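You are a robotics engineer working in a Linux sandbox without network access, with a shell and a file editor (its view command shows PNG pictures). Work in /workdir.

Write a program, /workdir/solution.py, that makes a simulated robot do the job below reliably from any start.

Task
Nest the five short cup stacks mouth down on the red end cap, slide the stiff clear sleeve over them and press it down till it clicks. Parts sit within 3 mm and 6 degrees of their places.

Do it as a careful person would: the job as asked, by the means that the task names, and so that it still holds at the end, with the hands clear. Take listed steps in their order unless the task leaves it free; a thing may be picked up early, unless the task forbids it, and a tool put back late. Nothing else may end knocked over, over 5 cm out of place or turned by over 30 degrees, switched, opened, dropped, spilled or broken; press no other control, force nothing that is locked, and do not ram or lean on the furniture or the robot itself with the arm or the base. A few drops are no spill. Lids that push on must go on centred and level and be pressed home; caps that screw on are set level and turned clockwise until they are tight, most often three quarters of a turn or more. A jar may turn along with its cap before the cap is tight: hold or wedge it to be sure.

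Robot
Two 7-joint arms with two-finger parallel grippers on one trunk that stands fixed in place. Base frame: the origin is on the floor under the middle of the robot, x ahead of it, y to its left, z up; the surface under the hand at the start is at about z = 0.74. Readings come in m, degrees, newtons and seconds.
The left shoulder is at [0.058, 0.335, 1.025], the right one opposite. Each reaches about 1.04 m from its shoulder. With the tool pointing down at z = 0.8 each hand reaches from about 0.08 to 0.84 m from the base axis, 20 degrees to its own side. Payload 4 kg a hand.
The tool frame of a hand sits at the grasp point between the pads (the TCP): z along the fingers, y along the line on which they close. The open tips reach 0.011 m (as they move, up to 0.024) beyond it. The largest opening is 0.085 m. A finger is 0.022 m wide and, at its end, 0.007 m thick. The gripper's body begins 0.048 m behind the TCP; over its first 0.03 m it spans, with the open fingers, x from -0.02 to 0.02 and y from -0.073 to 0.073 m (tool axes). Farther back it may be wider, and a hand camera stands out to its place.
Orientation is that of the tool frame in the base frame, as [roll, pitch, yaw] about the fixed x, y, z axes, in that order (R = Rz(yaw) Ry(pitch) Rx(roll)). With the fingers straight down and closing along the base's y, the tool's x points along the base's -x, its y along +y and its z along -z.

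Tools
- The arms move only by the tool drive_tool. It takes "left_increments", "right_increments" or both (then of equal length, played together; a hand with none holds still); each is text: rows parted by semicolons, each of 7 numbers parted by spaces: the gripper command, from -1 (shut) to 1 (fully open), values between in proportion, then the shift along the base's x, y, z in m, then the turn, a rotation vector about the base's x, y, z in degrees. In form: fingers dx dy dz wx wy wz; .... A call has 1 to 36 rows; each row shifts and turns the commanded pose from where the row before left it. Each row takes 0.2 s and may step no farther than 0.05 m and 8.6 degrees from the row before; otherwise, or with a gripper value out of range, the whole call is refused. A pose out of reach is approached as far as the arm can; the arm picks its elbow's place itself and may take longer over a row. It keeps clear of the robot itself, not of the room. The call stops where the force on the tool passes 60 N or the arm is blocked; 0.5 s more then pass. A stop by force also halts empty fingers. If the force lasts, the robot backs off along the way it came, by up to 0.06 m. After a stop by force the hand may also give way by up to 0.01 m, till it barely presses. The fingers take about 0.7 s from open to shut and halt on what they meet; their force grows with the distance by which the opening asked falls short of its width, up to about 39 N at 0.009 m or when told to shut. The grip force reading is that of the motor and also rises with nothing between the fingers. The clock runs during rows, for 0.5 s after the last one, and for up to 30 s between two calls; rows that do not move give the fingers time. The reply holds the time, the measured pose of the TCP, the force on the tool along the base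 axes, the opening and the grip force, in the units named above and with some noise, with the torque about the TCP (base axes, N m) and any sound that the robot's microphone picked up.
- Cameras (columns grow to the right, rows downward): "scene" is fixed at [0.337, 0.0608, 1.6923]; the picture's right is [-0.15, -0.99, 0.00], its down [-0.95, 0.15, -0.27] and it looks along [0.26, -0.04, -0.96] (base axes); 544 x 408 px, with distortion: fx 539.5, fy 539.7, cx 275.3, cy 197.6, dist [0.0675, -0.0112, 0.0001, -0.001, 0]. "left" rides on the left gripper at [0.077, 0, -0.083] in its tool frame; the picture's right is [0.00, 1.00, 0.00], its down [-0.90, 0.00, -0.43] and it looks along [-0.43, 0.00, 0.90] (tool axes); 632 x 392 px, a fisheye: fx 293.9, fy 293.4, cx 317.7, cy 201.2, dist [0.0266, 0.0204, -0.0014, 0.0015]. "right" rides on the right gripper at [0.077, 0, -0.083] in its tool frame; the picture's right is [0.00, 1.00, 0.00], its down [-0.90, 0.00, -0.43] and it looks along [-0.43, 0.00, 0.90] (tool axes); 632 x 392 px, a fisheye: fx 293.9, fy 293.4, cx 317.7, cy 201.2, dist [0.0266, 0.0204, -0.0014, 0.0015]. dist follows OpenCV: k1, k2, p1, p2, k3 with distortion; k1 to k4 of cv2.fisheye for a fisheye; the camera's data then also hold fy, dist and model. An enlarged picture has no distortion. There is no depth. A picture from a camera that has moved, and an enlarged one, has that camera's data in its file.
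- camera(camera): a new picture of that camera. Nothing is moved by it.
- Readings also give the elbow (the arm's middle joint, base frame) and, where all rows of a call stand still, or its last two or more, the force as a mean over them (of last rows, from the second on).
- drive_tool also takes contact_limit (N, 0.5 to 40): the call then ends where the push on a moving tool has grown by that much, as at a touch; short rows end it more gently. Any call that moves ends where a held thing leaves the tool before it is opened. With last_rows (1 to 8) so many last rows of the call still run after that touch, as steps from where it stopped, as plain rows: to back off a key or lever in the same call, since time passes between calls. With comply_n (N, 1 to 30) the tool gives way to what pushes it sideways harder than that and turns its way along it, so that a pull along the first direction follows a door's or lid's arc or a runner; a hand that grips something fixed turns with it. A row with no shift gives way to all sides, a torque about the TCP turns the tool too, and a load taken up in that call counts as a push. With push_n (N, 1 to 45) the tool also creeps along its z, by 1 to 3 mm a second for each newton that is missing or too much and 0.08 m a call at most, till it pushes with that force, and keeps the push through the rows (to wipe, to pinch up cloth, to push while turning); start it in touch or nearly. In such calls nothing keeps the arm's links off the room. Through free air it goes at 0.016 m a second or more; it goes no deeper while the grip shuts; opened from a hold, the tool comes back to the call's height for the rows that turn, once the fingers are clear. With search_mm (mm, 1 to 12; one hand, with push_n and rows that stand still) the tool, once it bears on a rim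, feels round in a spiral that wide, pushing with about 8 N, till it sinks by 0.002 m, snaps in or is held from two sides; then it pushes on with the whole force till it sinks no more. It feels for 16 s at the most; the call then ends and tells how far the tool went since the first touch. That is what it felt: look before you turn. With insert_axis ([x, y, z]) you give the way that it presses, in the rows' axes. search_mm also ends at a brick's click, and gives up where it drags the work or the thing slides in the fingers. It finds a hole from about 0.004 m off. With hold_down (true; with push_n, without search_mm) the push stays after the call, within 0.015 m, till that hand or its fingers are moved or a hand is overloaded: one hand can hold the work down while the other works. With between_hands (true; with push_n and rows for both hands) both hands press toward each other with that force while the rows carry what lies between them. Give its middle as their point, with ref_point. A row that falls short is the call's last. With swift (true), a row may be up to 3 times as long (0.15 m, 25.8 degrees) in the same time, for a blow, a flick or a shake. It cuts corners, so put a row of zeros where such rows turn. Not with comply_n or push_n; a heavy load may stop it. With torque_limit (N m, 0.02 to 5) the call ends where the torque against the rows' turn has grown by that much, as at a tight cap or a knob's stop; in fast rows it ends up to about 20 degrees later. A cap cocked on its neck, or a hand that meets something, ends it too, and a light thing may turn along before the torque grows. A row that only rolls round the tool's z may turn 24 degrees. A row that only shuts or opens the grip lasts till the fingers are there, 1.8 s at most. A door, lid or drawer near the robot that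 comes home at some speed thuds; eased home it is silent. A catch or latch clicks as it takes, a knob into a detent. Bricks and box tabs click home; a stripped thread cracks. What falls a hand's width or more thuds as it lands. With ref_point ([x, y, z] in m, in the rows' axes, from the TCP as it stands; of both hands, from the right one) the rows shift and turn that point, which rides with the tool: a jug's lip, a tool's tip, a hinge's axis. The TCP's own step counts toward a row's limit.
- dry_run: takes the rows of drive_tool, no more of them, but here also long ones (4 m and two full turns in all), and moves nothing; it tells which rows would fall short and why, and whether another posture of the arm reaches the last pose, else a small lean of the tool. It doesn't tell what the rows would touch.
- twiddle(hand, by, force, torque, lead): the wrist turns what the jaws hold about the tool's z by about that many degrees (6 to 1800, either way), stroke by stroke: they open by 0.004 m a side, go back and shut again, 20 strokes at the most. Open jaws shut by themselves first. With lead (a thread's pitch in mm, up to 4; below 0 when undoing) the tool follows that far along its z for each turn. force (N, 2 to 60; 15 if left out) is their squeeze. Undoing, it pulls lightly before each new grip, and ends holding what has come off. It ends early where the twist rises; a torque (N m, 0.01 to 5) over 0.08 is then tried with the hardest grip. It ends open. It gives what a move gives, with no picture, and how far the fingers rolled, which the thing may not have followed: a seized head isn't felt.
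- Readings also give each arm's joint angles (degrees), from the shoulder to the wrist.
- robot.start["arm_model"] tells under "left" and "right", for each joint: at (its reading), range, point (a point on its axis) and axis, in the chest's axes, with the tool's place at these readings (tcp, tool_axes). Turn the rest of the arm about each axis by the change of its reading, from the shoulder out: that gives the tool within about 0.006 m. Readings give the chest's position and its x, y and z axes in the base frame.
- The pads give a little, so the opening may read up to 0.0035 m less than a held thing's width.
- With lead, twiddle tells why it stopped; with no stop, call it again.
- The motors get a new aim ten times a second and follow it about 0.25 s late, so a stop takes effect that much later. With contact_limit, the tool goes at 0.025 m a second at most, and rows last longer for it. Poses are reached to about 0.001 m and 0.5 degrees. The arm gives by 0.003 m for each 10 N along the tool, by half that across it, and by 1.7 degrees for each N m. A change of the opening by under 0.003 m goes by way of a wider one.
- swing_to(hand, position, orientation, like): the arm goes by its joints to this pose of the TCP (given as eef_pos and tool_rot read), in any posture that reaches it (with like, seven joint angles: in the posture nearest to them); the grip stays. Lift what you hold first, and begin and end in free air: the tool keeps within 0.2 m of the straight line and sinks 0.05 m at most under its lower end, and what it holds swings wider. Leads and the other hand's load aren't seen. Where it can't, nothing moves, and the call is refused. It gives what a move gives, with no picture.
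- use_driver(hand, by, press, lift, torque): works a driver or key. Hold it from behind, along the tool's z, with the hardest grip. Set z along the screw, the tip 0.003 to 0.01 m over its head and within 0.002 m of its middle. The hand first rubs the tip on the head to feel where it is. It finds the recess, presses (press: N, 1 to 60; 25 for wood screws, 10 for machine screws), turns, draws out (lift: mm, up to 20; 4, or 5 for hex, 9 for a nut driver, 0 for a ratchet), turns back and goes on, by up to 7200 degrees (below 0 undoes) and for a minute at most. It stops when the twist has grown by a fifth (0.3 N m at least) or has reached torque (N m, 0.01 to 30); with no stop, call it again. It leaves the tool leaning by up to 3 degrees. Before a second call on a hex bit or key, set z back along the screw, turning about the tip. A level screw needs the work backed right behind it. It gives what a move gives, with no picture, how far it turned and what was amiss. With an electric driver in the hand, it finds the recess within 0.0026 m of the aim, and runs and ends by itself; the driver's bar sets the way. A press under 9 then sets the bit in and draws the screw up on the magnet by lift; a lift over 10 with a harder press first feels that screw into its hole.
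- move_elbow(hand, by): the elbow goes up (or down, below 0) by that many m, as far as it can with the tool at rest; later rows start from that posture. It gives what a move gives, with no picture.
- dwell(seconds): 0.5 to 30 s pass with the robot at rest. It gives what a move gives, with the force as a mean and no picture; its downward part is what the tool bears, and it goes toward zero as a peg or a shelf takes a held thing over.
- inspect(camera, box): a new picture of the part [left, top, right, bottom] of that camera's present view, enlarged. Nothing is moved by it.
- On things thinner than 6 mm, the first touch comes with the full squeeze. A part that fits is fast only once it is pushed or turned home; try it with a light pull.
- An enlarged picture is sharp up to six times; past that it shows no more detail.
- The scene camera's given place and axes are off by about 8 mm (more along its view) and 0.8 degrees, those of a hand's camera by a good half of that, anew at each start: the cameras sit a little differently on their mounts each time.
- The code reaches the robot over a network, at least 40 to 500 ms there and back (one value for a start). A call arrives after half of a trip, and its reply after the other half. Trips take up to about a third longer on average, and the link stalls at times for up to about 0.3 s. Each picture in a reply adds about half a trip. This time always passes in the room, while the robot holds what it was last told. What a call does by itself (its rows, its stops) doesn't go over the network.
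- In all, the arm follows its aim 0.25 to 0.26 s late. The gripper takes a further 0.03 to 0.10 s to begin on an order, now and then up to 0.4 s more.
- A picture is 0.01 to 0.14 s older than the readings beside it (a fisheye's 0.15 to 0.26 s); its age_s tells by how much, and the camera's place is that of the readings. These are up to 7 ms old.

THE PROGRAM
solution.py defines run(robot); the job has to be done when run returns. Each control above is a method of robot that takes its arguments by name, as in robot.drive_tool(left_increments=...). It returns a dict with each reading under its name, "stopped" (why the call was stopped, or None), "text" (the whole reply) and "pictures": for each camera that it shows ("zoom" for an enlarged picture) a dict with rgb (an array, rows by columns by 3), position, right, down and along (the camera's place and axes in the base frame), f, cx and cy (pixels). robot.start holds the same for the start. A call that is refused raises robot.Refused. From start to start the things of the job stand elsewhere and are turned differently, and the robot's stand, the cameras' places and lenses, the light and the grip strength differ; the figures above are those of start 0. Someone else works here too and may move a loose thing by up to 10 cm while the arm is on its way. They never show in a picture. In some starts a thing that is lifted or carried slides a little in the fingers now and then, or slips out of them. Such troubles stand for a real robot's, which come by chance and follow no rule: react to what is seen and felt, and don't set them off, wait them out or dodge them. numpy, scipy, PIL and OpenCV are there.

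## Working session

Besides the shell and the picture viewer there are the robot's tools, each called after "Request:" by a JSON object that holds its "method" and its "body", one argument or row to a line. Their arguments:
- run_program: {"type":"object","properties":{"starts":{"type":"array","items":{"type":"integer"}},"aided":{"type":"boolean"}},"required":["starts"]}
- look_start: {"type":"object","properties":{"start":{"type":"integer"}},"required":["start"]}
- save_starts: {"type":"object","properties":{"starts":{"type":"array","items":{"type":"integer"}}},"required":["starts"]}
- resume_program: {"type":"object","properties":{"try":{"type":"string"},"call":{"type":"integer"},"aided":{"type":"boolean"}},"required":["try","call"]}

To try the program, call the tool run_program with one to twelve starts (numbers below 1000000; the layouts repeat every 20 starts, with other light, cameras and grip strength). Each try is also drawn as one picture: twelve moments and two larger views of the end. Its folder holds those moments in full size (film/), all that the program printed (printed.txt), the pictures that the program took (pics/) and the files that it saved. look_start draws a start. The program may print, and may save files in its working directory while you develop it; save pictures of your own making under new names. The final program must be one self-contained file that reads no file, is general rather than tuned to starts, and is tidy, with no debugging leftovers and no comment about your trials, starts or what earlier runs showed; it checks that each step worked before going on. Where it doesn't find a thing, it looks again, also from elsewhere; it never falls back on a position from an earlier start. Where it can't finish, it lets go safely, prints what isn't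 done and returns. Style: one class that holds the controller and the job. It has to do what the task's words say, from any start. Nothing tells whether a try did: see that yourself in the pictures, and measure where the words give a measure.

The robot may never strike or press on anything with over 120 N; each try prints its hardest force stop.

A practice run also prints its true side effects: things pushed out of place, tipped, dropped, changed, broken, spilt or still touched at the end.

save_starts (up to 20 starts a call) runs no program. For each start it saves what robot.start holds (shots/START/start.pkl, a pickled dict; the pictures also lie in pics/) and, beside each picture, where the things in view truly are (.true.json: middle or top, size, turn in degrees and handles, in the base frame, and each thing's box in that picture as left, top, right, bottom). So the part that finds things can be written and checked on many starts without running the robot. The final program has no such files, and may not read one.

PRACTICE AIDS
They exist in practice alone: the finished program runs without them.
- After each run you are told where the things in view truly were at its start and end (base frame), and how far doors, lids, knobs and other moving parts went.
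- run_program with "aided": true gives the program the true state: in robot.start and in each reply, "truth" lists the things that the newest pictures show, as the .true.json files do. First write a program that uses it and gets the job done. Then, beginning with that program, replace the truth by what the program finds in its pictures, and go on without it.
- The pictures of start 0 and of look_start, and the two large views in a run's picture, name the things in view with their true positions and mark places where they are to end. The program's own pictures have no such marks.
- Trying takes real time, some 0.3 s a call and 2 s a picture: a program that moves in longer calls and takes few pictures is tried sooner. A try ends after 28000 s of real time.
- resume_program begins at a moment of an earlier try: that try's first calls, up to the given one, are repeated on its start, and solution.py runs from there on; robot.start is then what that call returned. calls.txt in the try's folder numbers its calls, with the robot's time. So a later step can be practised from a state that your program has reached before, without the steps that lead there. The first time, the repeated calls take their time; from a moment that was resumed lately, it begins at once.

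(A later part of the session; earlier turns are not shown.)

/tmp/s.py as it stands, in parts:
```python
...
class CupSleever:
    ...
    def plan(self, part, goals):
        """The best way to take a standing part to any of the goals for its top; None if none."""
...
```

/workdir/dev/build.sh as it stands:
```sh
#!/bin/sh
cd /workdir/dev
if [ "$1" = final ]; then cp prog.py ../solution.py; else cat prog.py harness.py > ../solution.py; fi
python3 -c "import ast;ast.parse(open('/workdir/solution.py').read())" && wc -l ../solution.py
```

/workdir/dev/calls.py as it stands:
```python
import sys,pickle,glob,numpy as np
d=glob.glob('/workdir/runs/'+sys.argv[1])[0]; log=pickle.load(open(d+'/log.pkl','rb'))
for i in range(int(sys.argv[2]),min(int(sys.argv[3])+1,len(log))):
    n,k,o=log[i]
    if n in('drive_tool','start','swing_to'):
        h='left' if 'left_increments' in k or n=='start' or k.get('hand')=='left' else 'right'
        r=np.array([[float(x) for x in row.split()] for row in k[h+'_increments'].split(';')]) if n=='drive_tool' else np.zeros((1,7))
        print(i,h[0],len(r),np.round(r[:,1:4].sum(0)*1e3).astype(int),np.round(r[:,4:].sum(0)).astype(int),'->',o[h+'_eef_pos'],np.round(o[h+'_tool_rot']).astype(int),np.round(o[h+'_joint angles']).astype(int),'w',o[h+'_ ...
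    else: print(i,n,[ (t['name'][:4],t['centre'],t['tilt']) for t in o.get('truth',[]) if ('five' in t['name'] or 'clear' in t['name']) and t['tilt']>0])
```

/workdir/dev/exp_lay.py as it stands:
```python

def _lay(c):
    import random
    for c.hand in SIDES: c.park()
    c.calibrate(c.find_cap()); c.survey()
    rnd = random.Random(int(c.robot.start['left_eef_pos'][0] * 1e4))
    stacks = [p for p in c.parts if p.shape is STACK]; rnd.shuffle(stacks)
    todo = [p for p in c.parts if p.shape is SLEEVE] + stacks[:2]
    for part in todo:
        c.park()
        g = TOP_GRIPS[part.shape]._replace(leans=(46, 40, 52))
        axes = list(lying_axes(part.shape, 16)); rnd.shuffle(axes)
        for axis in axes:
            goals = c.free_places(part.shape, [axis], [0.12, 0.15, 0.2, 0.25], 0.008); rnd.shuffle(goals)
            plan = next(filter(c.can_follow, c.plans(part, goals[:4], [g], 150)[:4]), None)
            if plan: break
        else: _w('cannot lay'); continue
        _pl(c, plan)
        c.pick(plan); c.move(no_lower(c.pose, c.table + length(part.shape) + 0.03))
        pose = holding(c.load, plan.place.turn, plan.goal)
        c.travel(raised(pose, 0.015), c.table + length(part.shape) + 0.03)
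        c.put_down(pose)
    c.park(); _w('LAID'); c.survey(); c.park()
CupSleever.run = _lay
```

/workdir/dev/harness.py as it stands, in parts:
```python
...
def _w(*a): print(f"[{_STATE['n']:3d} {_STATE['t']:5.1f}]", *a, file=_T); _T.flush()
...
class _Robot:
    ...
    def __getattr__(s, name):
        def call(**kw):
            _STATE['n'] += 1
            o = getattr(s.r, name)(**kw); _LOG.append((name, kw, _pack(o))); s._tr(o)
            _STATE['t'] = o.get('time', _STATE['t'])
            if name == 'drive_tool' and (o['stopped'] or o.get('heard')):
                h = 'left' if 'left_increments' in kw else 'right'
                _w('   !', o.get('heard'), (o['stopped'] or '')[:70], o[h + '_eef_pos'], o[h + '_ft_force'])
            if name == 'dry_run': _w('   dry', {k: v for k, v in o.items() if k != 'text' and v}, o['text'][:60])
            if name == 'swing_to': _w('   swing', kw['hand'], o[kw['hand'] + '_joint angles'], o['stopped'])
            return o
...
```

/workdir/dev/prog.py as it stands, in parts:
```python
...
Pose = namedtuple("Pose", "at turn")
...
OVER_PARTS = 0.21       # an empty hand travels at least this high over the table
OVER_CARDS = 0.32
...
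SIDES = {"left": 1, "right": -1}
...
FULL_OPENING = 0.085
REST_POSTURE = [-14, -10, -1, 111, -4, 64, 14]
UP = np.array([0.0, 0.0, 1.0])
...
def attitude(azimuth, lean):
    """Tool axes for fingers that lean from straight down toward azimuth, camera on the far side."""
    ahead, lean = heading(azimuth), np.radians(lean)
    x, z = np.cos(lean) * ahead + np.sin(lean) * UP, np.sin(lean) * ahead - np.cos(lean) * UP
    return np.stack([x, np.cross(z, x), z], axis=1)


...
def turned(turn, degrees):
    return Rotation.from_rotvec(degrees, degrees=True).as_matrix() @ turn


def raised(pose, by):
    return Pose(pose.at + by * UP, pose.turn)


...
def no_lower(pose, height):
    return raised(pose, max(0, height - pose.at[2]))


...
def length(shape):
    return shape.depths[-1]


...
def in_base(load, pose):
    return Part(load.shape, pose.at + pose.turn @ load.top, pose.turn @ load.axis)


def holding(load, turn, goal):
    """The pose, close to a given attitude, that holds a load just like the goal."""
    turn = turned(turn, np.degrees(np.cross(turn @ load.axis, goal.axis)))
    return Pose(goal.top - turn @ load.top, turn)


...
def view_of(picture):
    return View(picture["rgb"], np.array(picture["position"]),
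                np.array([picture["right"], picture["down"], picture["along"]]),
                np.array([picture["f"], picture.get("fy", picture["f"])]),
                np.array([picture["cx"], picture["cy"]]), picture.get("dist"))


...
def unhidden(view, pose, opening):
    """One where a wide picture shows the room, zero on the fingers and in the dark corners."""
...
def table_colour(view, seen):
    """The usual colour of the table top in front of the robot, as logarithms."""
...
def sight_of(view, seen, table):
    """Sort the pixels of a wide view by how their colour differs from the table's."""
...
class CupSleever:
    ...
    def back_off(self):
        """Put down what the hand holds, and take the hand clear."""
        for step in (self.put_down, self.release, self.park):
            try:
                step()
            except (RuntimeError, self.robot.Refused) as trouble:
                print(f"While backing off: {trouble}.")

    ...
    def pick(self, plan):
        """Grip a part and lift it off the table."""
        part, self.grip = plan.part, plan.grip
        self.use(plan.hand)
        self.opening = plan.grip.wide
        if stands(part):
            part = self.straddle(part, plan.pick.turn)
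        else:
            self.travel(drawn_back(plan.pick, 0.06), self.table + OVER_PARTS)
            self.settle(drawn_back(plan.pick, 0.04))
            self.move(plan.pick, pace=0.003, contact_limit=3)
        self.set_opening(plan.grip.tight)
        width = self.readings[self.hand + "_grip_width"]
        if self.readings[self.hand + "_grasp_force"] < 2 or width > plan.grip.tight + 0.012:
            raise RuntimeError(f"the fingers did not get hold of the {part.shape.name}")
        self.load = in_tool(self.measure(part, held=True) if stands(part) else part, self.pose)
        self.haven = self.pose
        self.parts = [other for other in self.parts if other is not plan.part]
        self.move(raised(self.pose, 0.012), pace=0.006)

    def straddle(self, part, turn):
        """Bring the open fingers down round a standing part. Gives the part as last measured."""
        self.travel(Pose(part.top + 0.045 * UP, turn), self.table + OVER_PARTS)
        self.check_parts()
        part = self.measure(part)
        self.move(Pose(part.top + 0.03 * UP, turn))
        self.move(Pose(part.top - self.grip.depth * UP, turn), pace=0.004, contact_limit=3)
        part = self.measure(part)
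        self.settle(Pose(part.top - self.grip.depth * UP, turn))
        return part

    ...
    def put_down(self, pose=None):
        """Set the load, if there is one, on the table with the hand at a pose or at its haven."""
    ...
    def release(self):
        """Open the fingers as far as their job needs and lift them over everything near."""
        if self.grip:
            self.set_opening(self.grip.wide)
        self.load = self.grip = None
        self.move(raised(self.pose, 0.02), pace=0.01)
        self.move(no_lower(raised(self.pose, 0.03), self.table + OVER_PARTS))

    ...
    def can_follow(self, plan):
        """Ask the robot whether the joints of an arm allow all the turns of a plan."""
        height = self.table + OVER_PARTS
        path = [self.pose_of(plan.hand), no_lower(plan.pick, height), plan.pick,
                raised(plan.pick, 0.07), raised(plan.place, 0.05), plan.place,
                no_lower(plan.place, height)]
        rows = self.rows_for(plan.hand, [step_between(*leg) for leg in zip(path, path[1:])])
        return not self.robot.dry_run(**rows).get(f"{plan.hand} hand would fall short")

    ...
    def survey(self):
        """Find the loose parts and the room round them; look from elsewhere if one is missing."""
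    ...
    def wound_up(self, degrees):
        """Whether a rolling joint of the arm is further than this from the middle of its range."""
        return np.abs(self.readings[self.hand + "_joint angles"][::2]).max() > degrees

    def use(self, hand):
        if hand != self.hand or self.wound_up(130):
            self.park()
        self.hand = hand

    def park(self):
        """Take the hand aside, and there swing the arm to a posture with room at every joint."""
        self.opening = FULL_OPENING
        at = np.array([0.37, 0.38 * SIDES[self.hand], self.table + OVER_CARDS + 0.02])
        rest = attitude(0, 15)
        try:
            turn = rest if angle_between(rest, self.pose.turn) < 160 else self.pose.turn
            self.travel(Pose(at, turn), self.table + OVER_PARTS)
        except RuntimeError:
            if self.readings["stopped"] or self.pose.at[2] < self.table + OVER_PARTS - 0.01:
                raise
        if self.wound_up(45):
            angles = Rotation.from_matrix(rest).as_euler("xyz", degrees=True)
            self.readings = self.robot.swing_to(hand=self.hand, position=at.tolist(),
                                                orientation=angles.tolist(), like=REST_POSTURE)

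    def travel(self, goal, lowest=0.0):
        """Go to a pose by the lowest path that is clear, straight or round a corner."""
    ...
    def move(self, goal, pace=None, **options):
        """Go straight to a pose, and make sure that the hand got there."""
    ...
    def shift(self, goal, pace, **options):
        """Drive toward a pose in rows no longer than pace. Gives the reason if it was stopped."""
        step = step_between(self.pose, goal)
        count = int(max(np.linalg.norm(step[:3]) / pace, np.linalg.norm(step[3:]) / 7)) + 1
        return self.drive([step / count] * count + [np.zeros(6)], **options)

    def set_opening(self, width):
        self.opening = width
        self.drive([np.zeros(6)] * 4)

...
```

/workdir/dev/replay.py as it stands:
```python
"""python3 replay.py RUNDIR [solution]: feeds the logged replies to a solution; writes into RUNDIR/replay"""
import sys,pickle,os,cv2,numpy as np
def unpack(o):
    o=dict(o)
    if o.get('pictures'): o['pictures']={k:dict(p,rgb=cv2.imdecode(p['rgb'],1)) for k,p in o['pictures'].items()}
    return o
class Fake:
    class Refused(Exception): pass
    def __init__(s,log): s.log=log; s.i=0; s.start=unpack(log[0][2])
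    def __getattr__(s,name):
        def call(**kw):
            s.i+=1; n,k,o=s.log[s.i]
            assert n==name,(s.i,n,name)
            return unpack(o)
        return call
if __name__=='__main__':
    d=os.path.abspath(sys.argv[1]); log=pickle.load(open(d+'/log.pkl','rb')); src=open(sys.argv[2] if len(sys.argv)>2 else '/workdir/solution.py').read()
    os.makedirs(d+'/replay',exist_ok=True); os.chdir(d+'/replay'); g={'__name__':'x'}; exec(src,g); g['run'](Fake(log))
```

Request:
{"method": "run_program", "body": {
  "starts": [2,5,8,13],
  "aided": true
}}

```text
start 2: the program ran to its end; ended at 148 s after 75 calls; force stops 0; side effects: none; picture: runs/011_start2/film.png
truly, at the start (base frame, m): five-cup stack middle [0.565, 0.148, 0.773], turned 110.0 degrees; five-cup stack middle [0.619, 0.294, 0.773], turned -115.0 degrees; five-cup stack middle [0.685, 0.145, 0.773], turned -24.0 degrees; five-cup stack middle [0.722, 0.232, 0.773], turned 67.0 degrees; five-cup stack middle [0.515, -0.148, 0.773], turned 13.0 degrees; stiff clear sleeve middle [0.648, -0.145, 0.819], turned 107.0 degrees; red scrap tray middle [0.385, 0.49, 0.751], turned -90.0 degrees; red sleeve end cap middle [0.67, -0.015, 0.756], turned -90.0 degrees; brass cone nut middle [0.385, 0.61, 0.861], turned -90.0 degrees; nylon pilot cone middle [0.385, 0.61, 0.835], turned -90.0 degrees; new curling die middle [0.385, 0.61, 0.81], turned -90.0 degrees
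truly, at the end (base frame, m): five-cup stack middle [0.565, 0.148, 0.773], turned 110.0 degrees; five-cup stack middle [0.619, 0.294, 0.773], turned -115.0 degrees; five-cup stack middle [0.685, 0.145, 0.773], turned -24.0 degrees; five-cup stack middle [0.722, 0.232, 0.773], turned 67.0 degrees; five-cup stack middle [0.515, -0.148, 0.773], turned 13.0 degrees; stiff clear sleeve middle [0.59, 0.221, 0.768], turned -112.0 degrees; brass cone nut middle [0.385, 0.61, 0.861], turned -90.0 degrees; nylon pilot cone middle [0.385, 0.61, 0.835], turned -90.0 degrees; red sleeve end cap middle [0.67, -0.015, 0.756], turned -90.0 degrees; red scrap tray middle [0.385, 0.49, 0.751], turned -90.0 degrees; new curling die middle [0.385, 0.61, 0.81], turned -90.0 degrees; sleeving leaflet middle [0.849, -0.043, 0.873], turned -86.0 degrees; curling punch leaflet middle [0.653, 0.65, 0.873], turned -90.0 degrees
CRASH e(no_lower(raised(self.pose, 0.03), self.table + OVER_PARTS))
    ~~~~~~~~~^^^^^^^^^^^^^^^^^^^^^^^^^^^^^^^^^^^^^^^^^^^^^^^^^^^^^^^^^^^^
  File "solution.py", line 1112, in move
    raise RuntimeError(f"the {self.hand} hand fell short of its goal")
RuntimeError: the right hand fell short of its goal

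start 5: the program ran to its end; ended at 179 s after 93 calls; force stops 0; side effects: none; picture: runs/011_start5/film.png
truly, at the start (base frame, m): five-cup stack middle [0.545, 0.121, 0.773], turned -4.0 degrees; five-cup stack middle [0.657, 0.187, 0.773], turned -139.0 degrees; five-cup stack middle [0.554, -0.035, 0.773], turned 30.0 degrees; five-cup stack middle [0.653, 0.088, 0.773], turned -167.0 degrees; five-cup stack middle [0.552, -0.296, 0.773], turned 141.0 degrees; stiff clear sleeve middle [0.669, -0.219, 0.819], turned 50.0 degrees; blue hose plug middle [0.495, -0.607, 0.748], turned -180.0 degrees; red hose plug middle [0.415, -0.612, 0.748], turned -180.0 degrees; yellow hose plug middle [0.335, -0.602, 0.748], turned -180.0 degrees; red sleeve end cap middle [0.67, -0.065, 0.756], turned -90.0 degrees
truly, at the end (base frame, m): five-cup stack middle [0.545, 0.121, 0.773], turned -4.0 degrees; five-cup stack middle [0.657, 0.187, 0.773], turned -139.0 degrees; five-cup stack middle [0.553, -0.166, 0.763], turned 113.0 degrees; five-cup stack middle [0.653, 0.088, 0.773], turned -167.0 degrees; five-cup stack middle [0.552, -0.296, 0.773], turned 141.0 degrees; stiff clear sleeve middle [0.608, -0.255, 0.768], turned -135.0 degrees; red sleeve end cap middle [0.67, -0.065, 0.756], turned -90.0 degrees; sleeving leaflet middle [0.851, -0.124, 0.873], turned -89.0 degrees; yellow hose plug middle [0.335, -0.602, 0.748], turned -180.0 degrees; red hose plug middle [0.415, -0.612, 0.748], turned -180.0 degrees; blue hose plug middle [0.495, -0.607, 0.748], turned -180.0 degrees
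CRASH rn self.drive([step / count] * count + [np.zeros(6)], **options)
           ~~~~~~~~~~^^^^^^^^^^^^^^^^^^^^^^^^^^^^^^^^^^^^^^^^^^^^^^^^^^^
  File "solution.py", line 1138, in drive
    raise RuntimeError(f"the {name} slipped out of the fingers")
RuntimeError: the cup stack slipped out of the fingers

start 8: the program ran to its end; ended at 337 s after 147 calls; force stops 0; side effects: none; picture: runs/011_start8/film.png
truly, at the start (base frame, m): five-cup stack middle [0.569, 0.146, 0.773], turned 41.0 degrees; five-cup stack middle [0.674, 0.244, 0.773], turned -174.0 degrees; five-cup stack middle [0.671, 0.089, 0.773], turned 142.0 degrees; five-cup stack middle [0.768, 0.212, 0.773], turned 45.0 degrees; five-cup stack middle [0.586, -0.055, 0.773], turned -10.0 degrees; stiff clear sleeve middle [0.609, -0.136, 0.819], turned 173.0 degrees; red scrap tray middle [0.435, 0.44, 0.751], turned -90.0 degrees; brass cone nut middle [0.435, 0.56, 0.861], turned -90.0 degrees; nylon pilot cone middle [0.435, 0.56, 0.835], turned -90.0 degrees; new curling die middle [0.435, 0.56, 0.81], turned -90.0 degrees; red sleeve end cap middle [0.72, -0.065, 0.756], turned -90.0 degrees; sleeving leaflet middle [0.889, -0.11, 0.873], turned -91.0 degrees
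truly, at the end (base frame, m): five-cup stack middle [0.569, 0.146, 0.773], turned 41.0 degrees; five-cup stack middle [0.674, 0.244, 0.773], turned -174.0 degrees; five-cup stack middle [0.671, 0.089, 0.773], turned 142.0 degrees; five-cup stack middle [0.57, -0.011, 0.763], turned -36.0 degrees; five-cup stack middle [0.558, -0.182, 0.763], turned 33.0 degrees; stiff clear sleeve middle [0.65, -0.303, 0.768], turned 157.0 degrees; brass cone nut middle [0.435, 0.56, 0.861], turned -90.0 degrees; nylon pilot cone middle [0.435, 0.56, 0.835], turned -90.0 degrees; new curling die middle [0.435, 0.56, 0.81], turned -90.0 degrees; red scrap tray middle [0.435, 0.44, 0.751], turned -90.0 degrees; yellow hose plug middle [0.385, -0.602, 0.748], turned -180.0 degrees; red hose plug middle [0.465, -0.612, 0.748], turned -180.0 degrees; blue hose plug middle [0.545, -0.607, 0.748], turned -180.0 degrees; worn curling die middle [0.435, 0.665, 0.748], turned -78.0 degrees

start 13: the program ran to its end; ended at 235 s after 109 calls; force stops 0; side effects: tube cups4 is still touched; picture: runs/011_start13/film.png
truly, at the start (base frame, m): five-cup stack middle [0.518, 0.038, 0.773], turned -22.0 degrees; five-cup stack middle [0.654, 0.191, 0.773], turned -160.0 degrees; five-cup stack middle [0.652, 0.023, 0.773], turned 133.0 degrees; five-cup stack middle [0.691, 0.106, 0.773], turned 17.0 degrees; five-cup stack middle [0.583, -0.182, 0.773], turned -56.0 degrees; stiff clear sleeve middle [0.675, -0.349, 0.819], turned 38.0 degrees; red scrap tray middle [0.385, 0.39, 0.751], turned -90.0 degrees; red sleeve end cap middle [0.67, -0.115, 0.756], turned -90.0 degrees; brass cone nut middle [0.385, 0.51, 0.861], turned -90.0 degrees
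truly, at the end (base frame, m): five-cup stack middle [0.518, 0.038, 0.773], turned -22.0 degrees; five-cup stack middle [0.52, -0.114, 0.763], turned 125.0 degrees; five-cup stack middle [0.652, 0.023, 0.773], turned 133.0 degrees; five-cup stack middle [0.691, 0.107, 0.773], turned 17.0 degrees; five-cup stack middle [0.583, -0.182, 0.773], turned -56.0 degrees; stiff clear sleeve middle [0.606, -0.307, 0.768], turned -45.0 degrees; red sleeve end cap middle [0.67, -0.115, 0.756], turned -90.0 degrees; sleeving leaflet middle [0.85, -0.104, 0.873], turned -90.0 degrees; red scrap tray middle [0.385, 0.39, 0.751], turned -90.0 degrees; curling punch leaflet middle [0.653, 0.55, 0.873], turned -90.0 degrees
CRASH 3))
    ~~~~~~^^^^^^
  File "solution.py", line 1203, in g
    try: r = f(self, *a, **k)
             ~^^^^^^^^^^^^^^^
  File "solution.py", line 660, in pick
    raise RuntimeError(f"the fingers did not get hold of the {part.shape.name}")
RuntimeError: the fingers did not get hold of the cup stack
```

```bash
cd /workdir; grep -v "ring end\|cand\|dry" runs/011_start2/trace.txt | cut -c1-200 | head -30; python3 dev/calls.py '011_start2' 64 76 | cut -c1-250; grep dry runs/011_start8/trace.txt | cut -c1-200 | head -8;  grep -v "ring end\|cand\|dry" runs/011_start13/trace.txt | cut -c1-200 | sed -n '/tipped/,$p' | tail -32 | head -22;  python3 dev/calls.py '011_start13' 100 109 | cut -c1-250
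```

```text
[  2  11.6]    swing left [-14.9, -9.9, -2.1, 110.9, -3.8, 64.4, 14.0] None
[  4  24.0]    swing right [-15.8, -9.9, -2.6, 110.8, -4.2, 64.7, 14.3] None
[  8  28.1] calibrate left nested 0
[ 24  57.7]    swing left [-14.4, -9.9, -1.4, 111.0, -4.0, 64.5, 14.4] None
[ 38  78.7]    cap [669.5 -14.4 764. ] [-0.2  0.3  5.3] [1. 2. 1.] [ 1.6 -0.4 -1.7] [-4. -2.  5.]
[ 38  78.7] survey right nested 0
[ 53 105.7]    tipped [ 0.  0. 10.] -> [519.3 253.6 767.5] [-9.2  3.8  0. ] grip 0.023 z [ 6.9  2.2 -6.9] [ 7.1 -0.9 -6.9] x [6.6 2.1 7.2] [-6.   4.4 -6.7]
[ 53 105.7] pick left nested 0
[ 58 111.5]    ring clear    q=0.99 d=[-1.5  2.1 -0.1] err [-0.8  0.4 -1. ] tilt 0 <- measure straddle
[ 61 117.7]    ring clear    q=0.85 d=[0.2 0.  0.2] err [-0.6  0.5 -0.8] tilt 0 <- measure straddle
[ 64 121.6]    ring clear    q=0.74 d=[0.  0.4 0. ] err [-0.6 -0.1 -0.8] tilt 0 <- measure pick
[ 65 123.7]    width 0.0565 force 20.9 joints [19.4, 34.1, 2.9, 115.8, 6.0, -15.9, -6.5]
[ 68 133.9] put_down right nested 0
[ 71 141.1]    ! None stopped in row 10 (right hand): the force on the tool changed by as mu [0.5397, 0.2449, 0.7698] [1.1, 1.0, 1.0]
[ 75 147.3]    EXC RuntimeError('the right hand fell short of its goal')
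[ 75 147.3] Traceback (most recent call last):
  File "solution.py", line 1224, in run
    c = CupSleever(_Robot(robot)); c.run()
                                   ~~~~~^^
  File "solution.py", line 1250, in _lay
    c.put_down(pose)
    ~~~~~~~~~~^^^^^^
  File "solution.py", line 1203, in g
    try: r = f(self, *a, **k)
             ~^^^^^^^^^^^^^^^
  File "solution.py", line 725, in put_down
    self.release()
    ~~~~~~~~~~~~^^
  File "solution.py", line 733, in release
    self.move(no_lower(raised(self.pose, 0.03), self.table + OVER_PARTS))
64 inspect []
65 r 4 [ 0  0 12] [0 0 0] -> [0.6478, -0.1441, 0.886] [-180  -46   18] [ 19  34   3 116   6 -16  -6] w 0.0565 20.9   
66 r 3 [ 0  0 41] [0 0 0] -> [0.6476, -0.1444, 0.9272] [-180  -46   18] [ 18  29   2 114   7  -9  -7] w 0.0565 21.3   
67 r 22 [-108  390    0] [-106   -9   94] -> [0.5405, 0.2457, 0.9271] [160  42 143] [74 60 21 50 30 61 73] w 0.0565 21.1   
68 r 7 [  -1    0 -144] [0 0 0] -> [0.5406, 0.2459, 0.7827] [160  42 144] [80 73 34 54 17 47 70] w 0.0565 20.7   
69 r 7 [  0   0 134] [0 0 0] -> [0.5405, 0.2458, 0.9173] [160  42 144] [79 62 34 51 17 57 79] w 0.0565 21.2   
70 r 7 [  -1   -1 -135] [0 0 0] -> [0.5402, 0.246, 0.7824] [160  42 144] [80 73 36 54 15 47 71] w 0.0565 20.6   
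71 r 14 [  0  -1 -25] [0 0 0] -> [0.5397, 0.2449, 0.7698] [160  42 143] [80 74 36 54 15 47 70] w 0.0565 20.9  row's line, as far along as the tool got 
72 r 4 [0 0 0] [0 0 0] -> [0.5397, 0.2449, 0.7698] [160  42 143] [80 74 36 54 15 47 70] w 0.0853 0.1   
73 r 4 [ 0  0 20] [0 0 0] -> [0.5398, 0.2447, 0.7895] [160  42 143] [80 72 36 54 15 48 71] w 0.0853 0.1   
74 r 5 [  0   0 160] [0 0 0] -> [0.5412, 0.244, 0.936] [160  42 143] [79 61 35 50 16 59 80] w 0.0853 0.0   
75 r 2 [-1  1 13] [0 0 0] -> [0.541, 0.244, 0.9362] [160  42 143] [79 61 35 50 16 59 80] w 0.0853 0.1   
[ 52 113.7]    dry {'truth': [{'name': 'five-cup stack', 'centre': [0.569, 0.146, 0.773], 'size': [0.05, 0.05, 0.067], 'yaw': 41.0, 'tilt': 0, 'foot_top_z': [0.74, 0.807]}, {'name': 'five-cup stack', 
[ 74 159.7]    dry {'truth': [{'name': 'five-cup stack', 'centre': [0.569, 0.146, 0.773], 'size': [0.05, 0.05, 0.067], 'yaw': 41.0, 'tilt': 0, 'foot_top_z': [0.74, 0.807]}, {'name': 'five-cup stack', 
[ 96 206.8]    dry {'truth': [{'name': 'five-cup stack', 'centre': [0.569, 0.146, 0.773], 'size': [0.05, 0.05, 0.067], 'yaw': 41.0, 'tilt': 0, 'foot_top_z': [0.74, 0.807]}, {'name': 'five-cup stack', 
[ 67 139.5] put_down right nested 0
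[ 70 146.9]    ! None stopped in row 9 (right hand): the force on the tool changed by as muc [0.5682, -0.3454, 0.7681] [-1.2, -0.3, 0.2]
[ 75 158.2]    tipped [ 0.  0. 10.] -> [ 489.5 -127.3  757.4] [-9.2 -3.8 -1.3] grip 0.017 z [ 7.7 -1.8 -6.2] [ 6.6  2.7 -7. ] x [ 6.  -1.4  7.9] [-6.5 -2.7 -7.1]
[ 75 158.2] pick right nested 0
[ 81 168.4]    ring five     q=0.93 d=[-0.6 -1.   0.2] err [ 0.7 -0.  -1. ] tilt 0 <- measure straddle
[ 84 174.8]    ring five     q=0.98 d=[ 0.1 -0.2  0.5] err [ 0.8 -0.2 -0.6] tilt 0 <- measure straddle
[ 86 177.8]    ring five   S q=0.98 d=[0.3 0.  0. ] err [ 1.1 -0.1 -0.6] tilt 0 <- measure pick
[ 87 180.3]    width 0.0394 force 4.1 joints [-145.1, -54.3, -143.9, 121.1, 24.9, -48.3, -39.5]
[ 91 191.0] put_down left nested 0
[ 94 197.1]    ! None stopped in row 9 (left hand): the force on the tool changed by as much [0.5041, -0.1209, 0.7634] [-0.2, 0.0, 0.9]
[ 99 214.5]    swing left [-14.6, -10.0, -1.9, 111.2, -3.7, 64.1, 14.1] None
[100 214.5]    tipped [ 0.  0. 10.] -> [ 508.4 -265.4  757.4] [-0.  -9.9 -1.3] grip 0.017 z [ 6.5  4.5 -6.2] [-0.   7.1 -7. ] x [5.  3.5 7.9] [-0.  -7.  -7.1]
[100 214.5] pick left nested 0
[105 224.8]    ring five     q=0.90 d=[-0.9 -1.6 -0.2] err [ 0.1 -0.3 -1.4] tilt 0 <- measure straddle
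[108 231.2]    ring five     q=0.99 d=[-0.3 -0.   0.3] err [-0.2 -0.4 -1. ] tilt 0 <- measure straddle
[109 234.6]    ! None stopped in row 4 (right hand): the held thing left the tool; the comma [0.6893, 0.1055, 0.7877] [0.3, 0.5, 0.1]
[109 234.6]    EXC RuntimeError('the fingers did not get hold of the cup stack')
[109 234.6] Traceback (most recent call last):
  File "solution.py", line 1224, in run
    c = CupSleever(_Robot(robot)); c.run()
                                   ~~~~~^^
  File "solution.py", line 1247, in _lay
100 dry_run [('five', [0.52, -0.114, 0.763], 99), ('stif', [0.606, -0.307, 0.768], 90)]
101 l 2 [0 0 0] [0 0 0] -> [0.3699, 0.3802, 1.0787] [180 -15   0] [-15 -10  -2 111  -4  64  14] w 0.0851 0.1   
102 r 16 [ 322  487 -130] [ 11 -36  34] -> [0.6918, 0.1065, 0.9484] [180 -52  35] [ 36  42   2  88  50  -2 -50] w 0.0641 0.1   
103 r 4 [  0   1 -98] [0 0 0] -> [0.6914, 0.1092, 0.8516] [180 -52  35] [ 48  53  23  91  40 -19 -52] w 0.0641 0.1   
104 camera [('five', [0.52, -0.114, 0.763], 99), ('stif', [0.606, -0.307, 0.768], 90)]
105 inspect [('five', [0.52, -0.114, 0.763], 99), ('stif', [0.606, -0.307, 0.768], 90)]
106 r 2 [  0  -4 -16] [0 0 0] -> [0.6917, 0.1053, 0.835] [180 -52  35] [ 49  55  25  91  37 -22 -51] w 0.0641 0.1   
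107 r 13 [ -1   0 -46] [0 0 0] -> [0.69, 0.1056, 0.7885] [-180  -52   35] [ 51  61  27  91  30 -26 -48] w 0.0641 0.1   
108 inspect [('five', [0.52, -0.114, 0.763], 99), ('stif', [0.606, -0.307, 0.768], 90)]
109 r 4 [0 0 0] [0 0 0] -> [0.6893, 0.1055, 0.7877] [-180  -52   34] [ 51  61  27  91  30 -26 -48] w 0.0422 0.0  e commanded pose is now the measured one 
```

View /workdir/runs/011_start8/film.png

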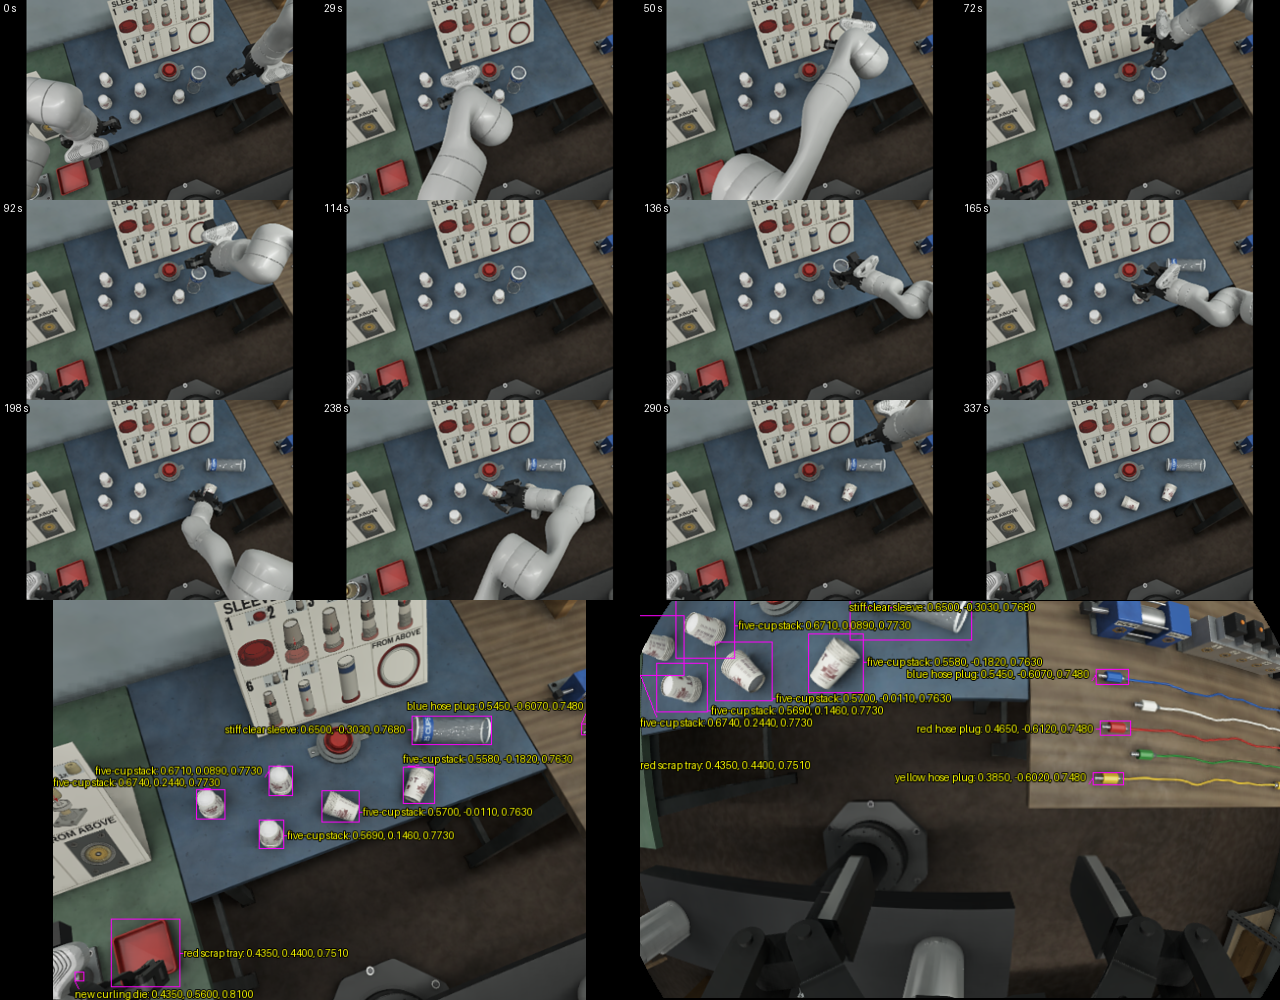

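```bash
cd /workdir; python3 - <<'E'
import pickle,sys,cv2,numpy as np
sys.path.insert(0,'dev')
from replay import unpack
log=pickle.load(open('runs/011_start8/log.pkl','rb'))
print([(i,k) for i,(n,k,o) in enumerate(log) if n=='camera' and i>115])
ims=[unpack(o)['pictures'] for n,k,o in log[120:] if n=='camera']
ims=[list(p.values())[0]['rgb'] for p in ims][:6]
m=np.vstack([np.hstack(ims[:3]),np.hstack(ims[3:6])]); cv2.imwrite('dev/a.png',m[...,::-1])
print({k:v for k,v in log[52][2].items() if k!='truth'})
print([t for t in log[-3][2].get('truth',[]) if t['tilt']>0])
E
```

```text
[(121, {'camera': 'left'}), (123, {'camera': 'left'}), (125, {'camera': 'left'}), (128, {'camera': 'right'}), (130, {'camera': 'right'}), (132, {'camera': 'right'}), (134, {'camera': 'right'}), (136, {'camera': 'right'}), (138, {'camera': 'right'}), (142, {'camera': 'left'}), (144, {'camera': 'left'}), (146, {'camera': 'left'})]
{'stopped': None, 'text': 'every row is in reach', 'every row is in reach': '', 'pictures': {}}
[{'name': 'five-cup stack', 'centre': [0.57, -0.011, 0.763], 'size': [0.05, 0.05, 0.067], 'yaw': -36.0, 'tilt': 98, 'foot_top_z': [0.723, 0.802]}, {'name': 'five-cup stack', 'centre': [0.558, -0.182, 0.763], 'size': [0.05, 0.05, 0.067], 'yaw': 33.0, 'tilt': 98, 'foot_top_z': [0.723, 0.802]}, {'name': 'stiff clear sleeve', 'centre': [0.65, -0.303, 0.768], 'size': [0.057, 0.057, 0.158], 'yaw': 157.0, 'tilt': 90, 'foot_top_z': [0.731, 0.806]}, {'name': 'yellow hose plug', 'centre': [0.385, -0.602, 0.748], 'size': [0.016, 0.016, 0.05], 'yaw': -180.0, 'tilt': 90, 'foot_top_z': [0.74, 0.756]}, {'name': 'red hose plug', 'centre': [0.465, -0.612, 0.748], 'size': [0.016, 0.016, 0.05], 'yaw': -180.0, 'tilt': 90, 'foot_top_z': [0.74, 0.756]}, {'name': 'blue hose plug', 'centre': [0.545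, -0.607, 0.748], 'size': [0.016, 0.016, 0.05], 'yaw': -180.0, 'tilt': 90, 'foot_top_z': [0.74, 0.756]}]
```

View /workdir/dev/a.png

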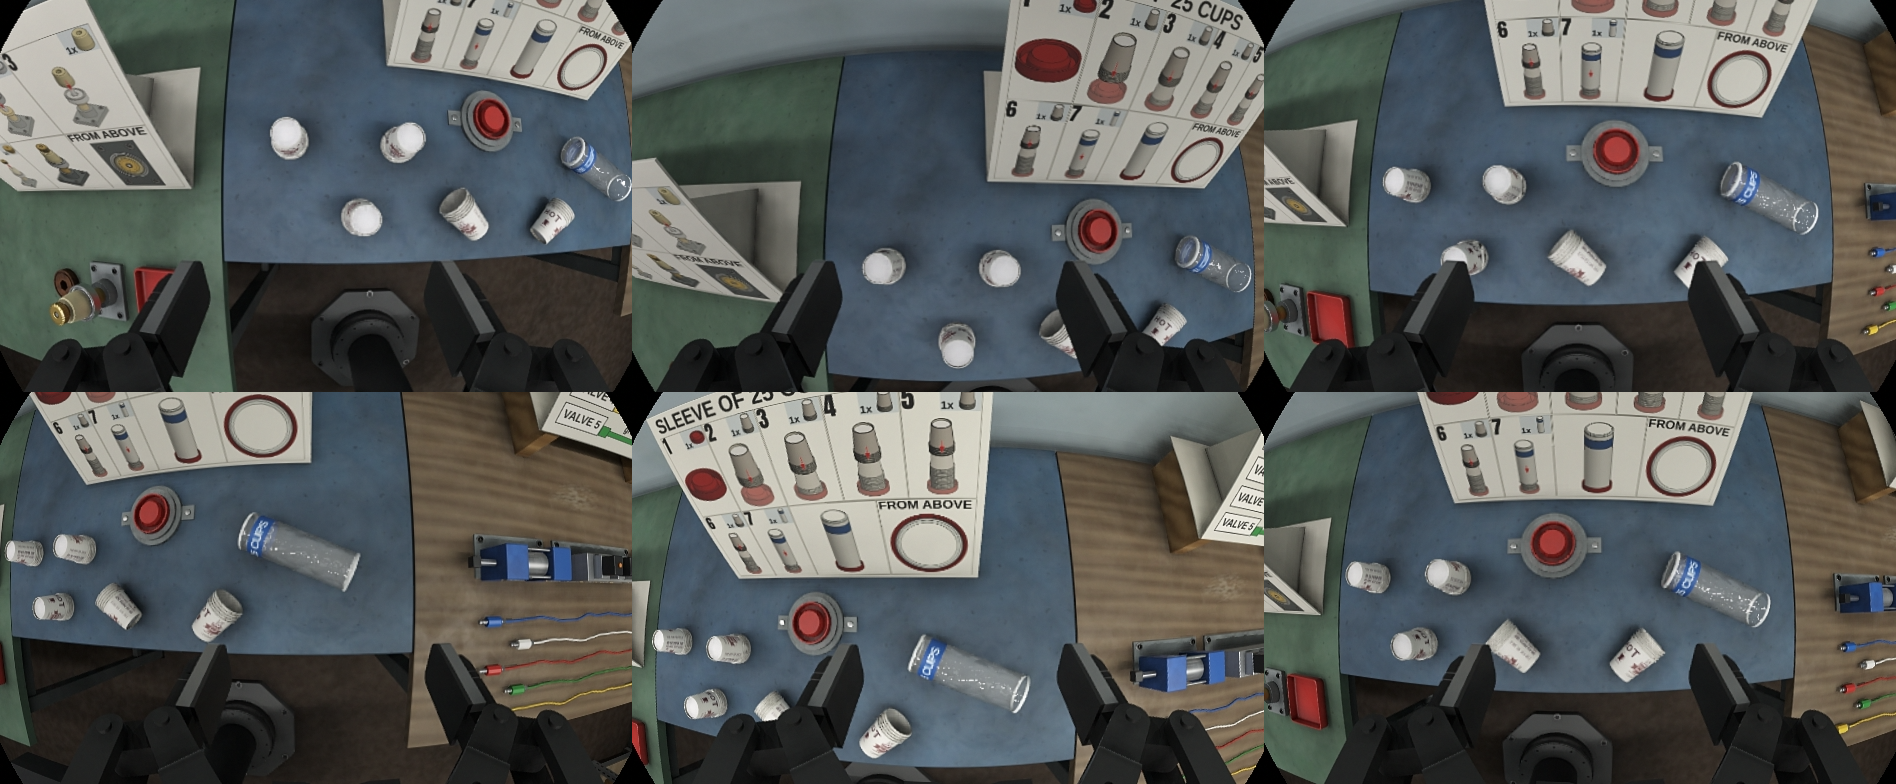

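```bash
cd /workdir/dev; python3 - <<'E'
s=open('prog.py').read()
def rep(a,b,n=1):
    global s
    assert s.count(a)==n,(s.count(a),a)
    s=s.replace(a,b)
rep('''        at = np.array([0.37, 0.38 * SIDES[self.hand], self.table + OVER_CARDS + 0.02])
        rest = attitude(0, 15)
''','''        at = np.array([0.43, 0.47 * SIDES[self.hand], self.table + OVER_CARDS + 0.01])
        rest = attitude(0, 3)
''')
rep('REST_POSTURE = [-14, -10, -1, 111, -4, 64, 14]','REST_POSTURE = [-20, 12, 0, 90, 0, 75, 20]')
rep('self.wound_up(130)','self.wound_up(110)')
rep('''        return not self.robot.dry_run(**rows).get(f"{plan.hand} hand would fall short")''','''        return "fall short" not in self.robot.dry_run(**rows)["text"]''')
rep('''        self.set_opening(plan.grip.tight)
        width = self.readings[self.hand + "_grip_width"]
        if self.readings[self.hand + "_grasp_force"] < 2 or width > plan.grip.tight + 0.012:
            raise RuntimeError(f"the fingers did not get hold of the {part.shape.name}")
''','''        if not (self.squeeze() or self.squeeze()):
            raise RuntimeError(f"the fingers did not get hold of the {part.shape.name}")
''')
rep('''    def straddle(''','''    def squeeze(self):
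        """Close the fingers. Tells whether they bear on something of the right width."""
        self.set_opening(self.grip.tight)
        width = self.readings[self.hand + "_grip_width"]
        return self.readings[self.hand + "_grasp_force"] > 2 and width < self.grip.tight + 0.012

    def straddle(''')
rep('''        self.move(no_lower(raised(self.pose, 0.03), self.table + OVER_PARTS))
''','''        self.shift(no_lower(raised(self.pose, 0.03), self.table + OVER_PARTS), pace=0.04)
''')
open('prog.py','w').write(s)
h=open('harness.py').read()
h=h.replace("""_w('   dry', {k: v for k, v in o.items() if k != 'text' and v}, o['text'][:60])""","""_w('   dry', o['text'][:140])""")
open('harness.py','w').write(h)
e=open('exp_lay.py').read()
e=e.replace('''        c.pick(plan); c.move(no_lower(c.pose, c.table + length(part.shape) + 0.03))
        pose = holding(c.load, plan.place.turn, plan.goal)
        c.travel(raised(pose, 0.015), c.table + length(part.shape) + 0.03)
        c.put_down(pose)
''','''        try:
            c.pick(plan); c.move(no_lower(c.pose, c.table + length(part.shape) + 0.03))
            pose = holding(c.load, plan.place.turn, plan.goal)
            c.travel(raised(pose, 0.015), c.table + length(part.shape) + 0.03)
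            c.shift(raised(pose, -0.01), pace=0.002, contact_limit=3); c.parts.append(in_base(c.load, c.pose)); c.release()
        except RuntimeError as e:
            _w('trouble', e); c.back_off(); break
''').replace("c.park(); _w('LAID'); c.survey(); c.park()","c.park(); _w('LAID'); c.parts = []; c.survey(); c.park()").replace("[0.12, 0.15, 0.2, 0.25], 0.008","[0.11, 0.13, 0.15, 0.2], 0.002")
open('exp_lay.py','w').write(e)
E
./build.sh; cat exp_lay.py >> ../solution.py
cat > surv.py <<'E'
"""surveys(pattern): yields (name, call, sights, cap, truth) from logged runs"""
import pickle,glob,re,numpy as np
from prog import *
from replay import unpack
def surveys(pattern,last=False):
    for d in sorted(glob.glob('/workdir/runs/'+pattern)):
        try: T=open(d+'/trace.txt').read(); log=pickle.load(open(d+'/log.pkl','rb'))
        except FileNotFoundError: continue
        m=re.search(r' cap (\[.*)',T)
        if not m: continue
        v=[np.array(x.split(),float) for x in re.findall(r'\[([^\]]*)\]',m[1])]
        cap=v[0]/1e3; err={'left':np.r_[v[1]/1e3,v[2]/10],'right':np.r_[v[3]/1e3,v[4]/10]}
        starts=[int(x) for x in re.findall(r'\[ *(\d+) +[\d.]+\] survey',T)]
        tc={}
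        for n0 in starts[-1:] if last else starts:
            sights=[]; truth={}
            for i,(n,k,o) in enumerate(log):
                if 'left_eef_pos' in o: rd=o
                if i<=n0 or n!='camera': continue
                h=k['camera']; P=Pose(np.array(rd[h+'_eef_pos']),Rotation.from_euler('xyz',rd[h+'_tool_rot'],degrees=True).as_matrix())
                if abs(P.at[2]-1.06)>0.008 or len(sights)==6: break
                view=view_of(unpack(o)['pictures'][h]); sh,tw=err[h].reshape(2,3)@P.turn.T
                view=view._replace(origin=view.origin+sh,axes=turned(view.axes.T,tw).T)
                seen=unhidden(view,P,round(rd[h+'_grip_width'],3)); tc.setdefault(h,table_colour(view,seen)); sights.append(sight_of(view,seen,tc[h]))
                for t in o.get('truth',[]):
                    if 'five' in t['name'] or 'clear' in t['name']: truth[tuple(np.round(t['centre'],2))]=t
            if len(sights)==6: yield d.split('/')[-1],n0,sights,cap,list(truth.values())
E
```

```text
1232 ../solution.py
```

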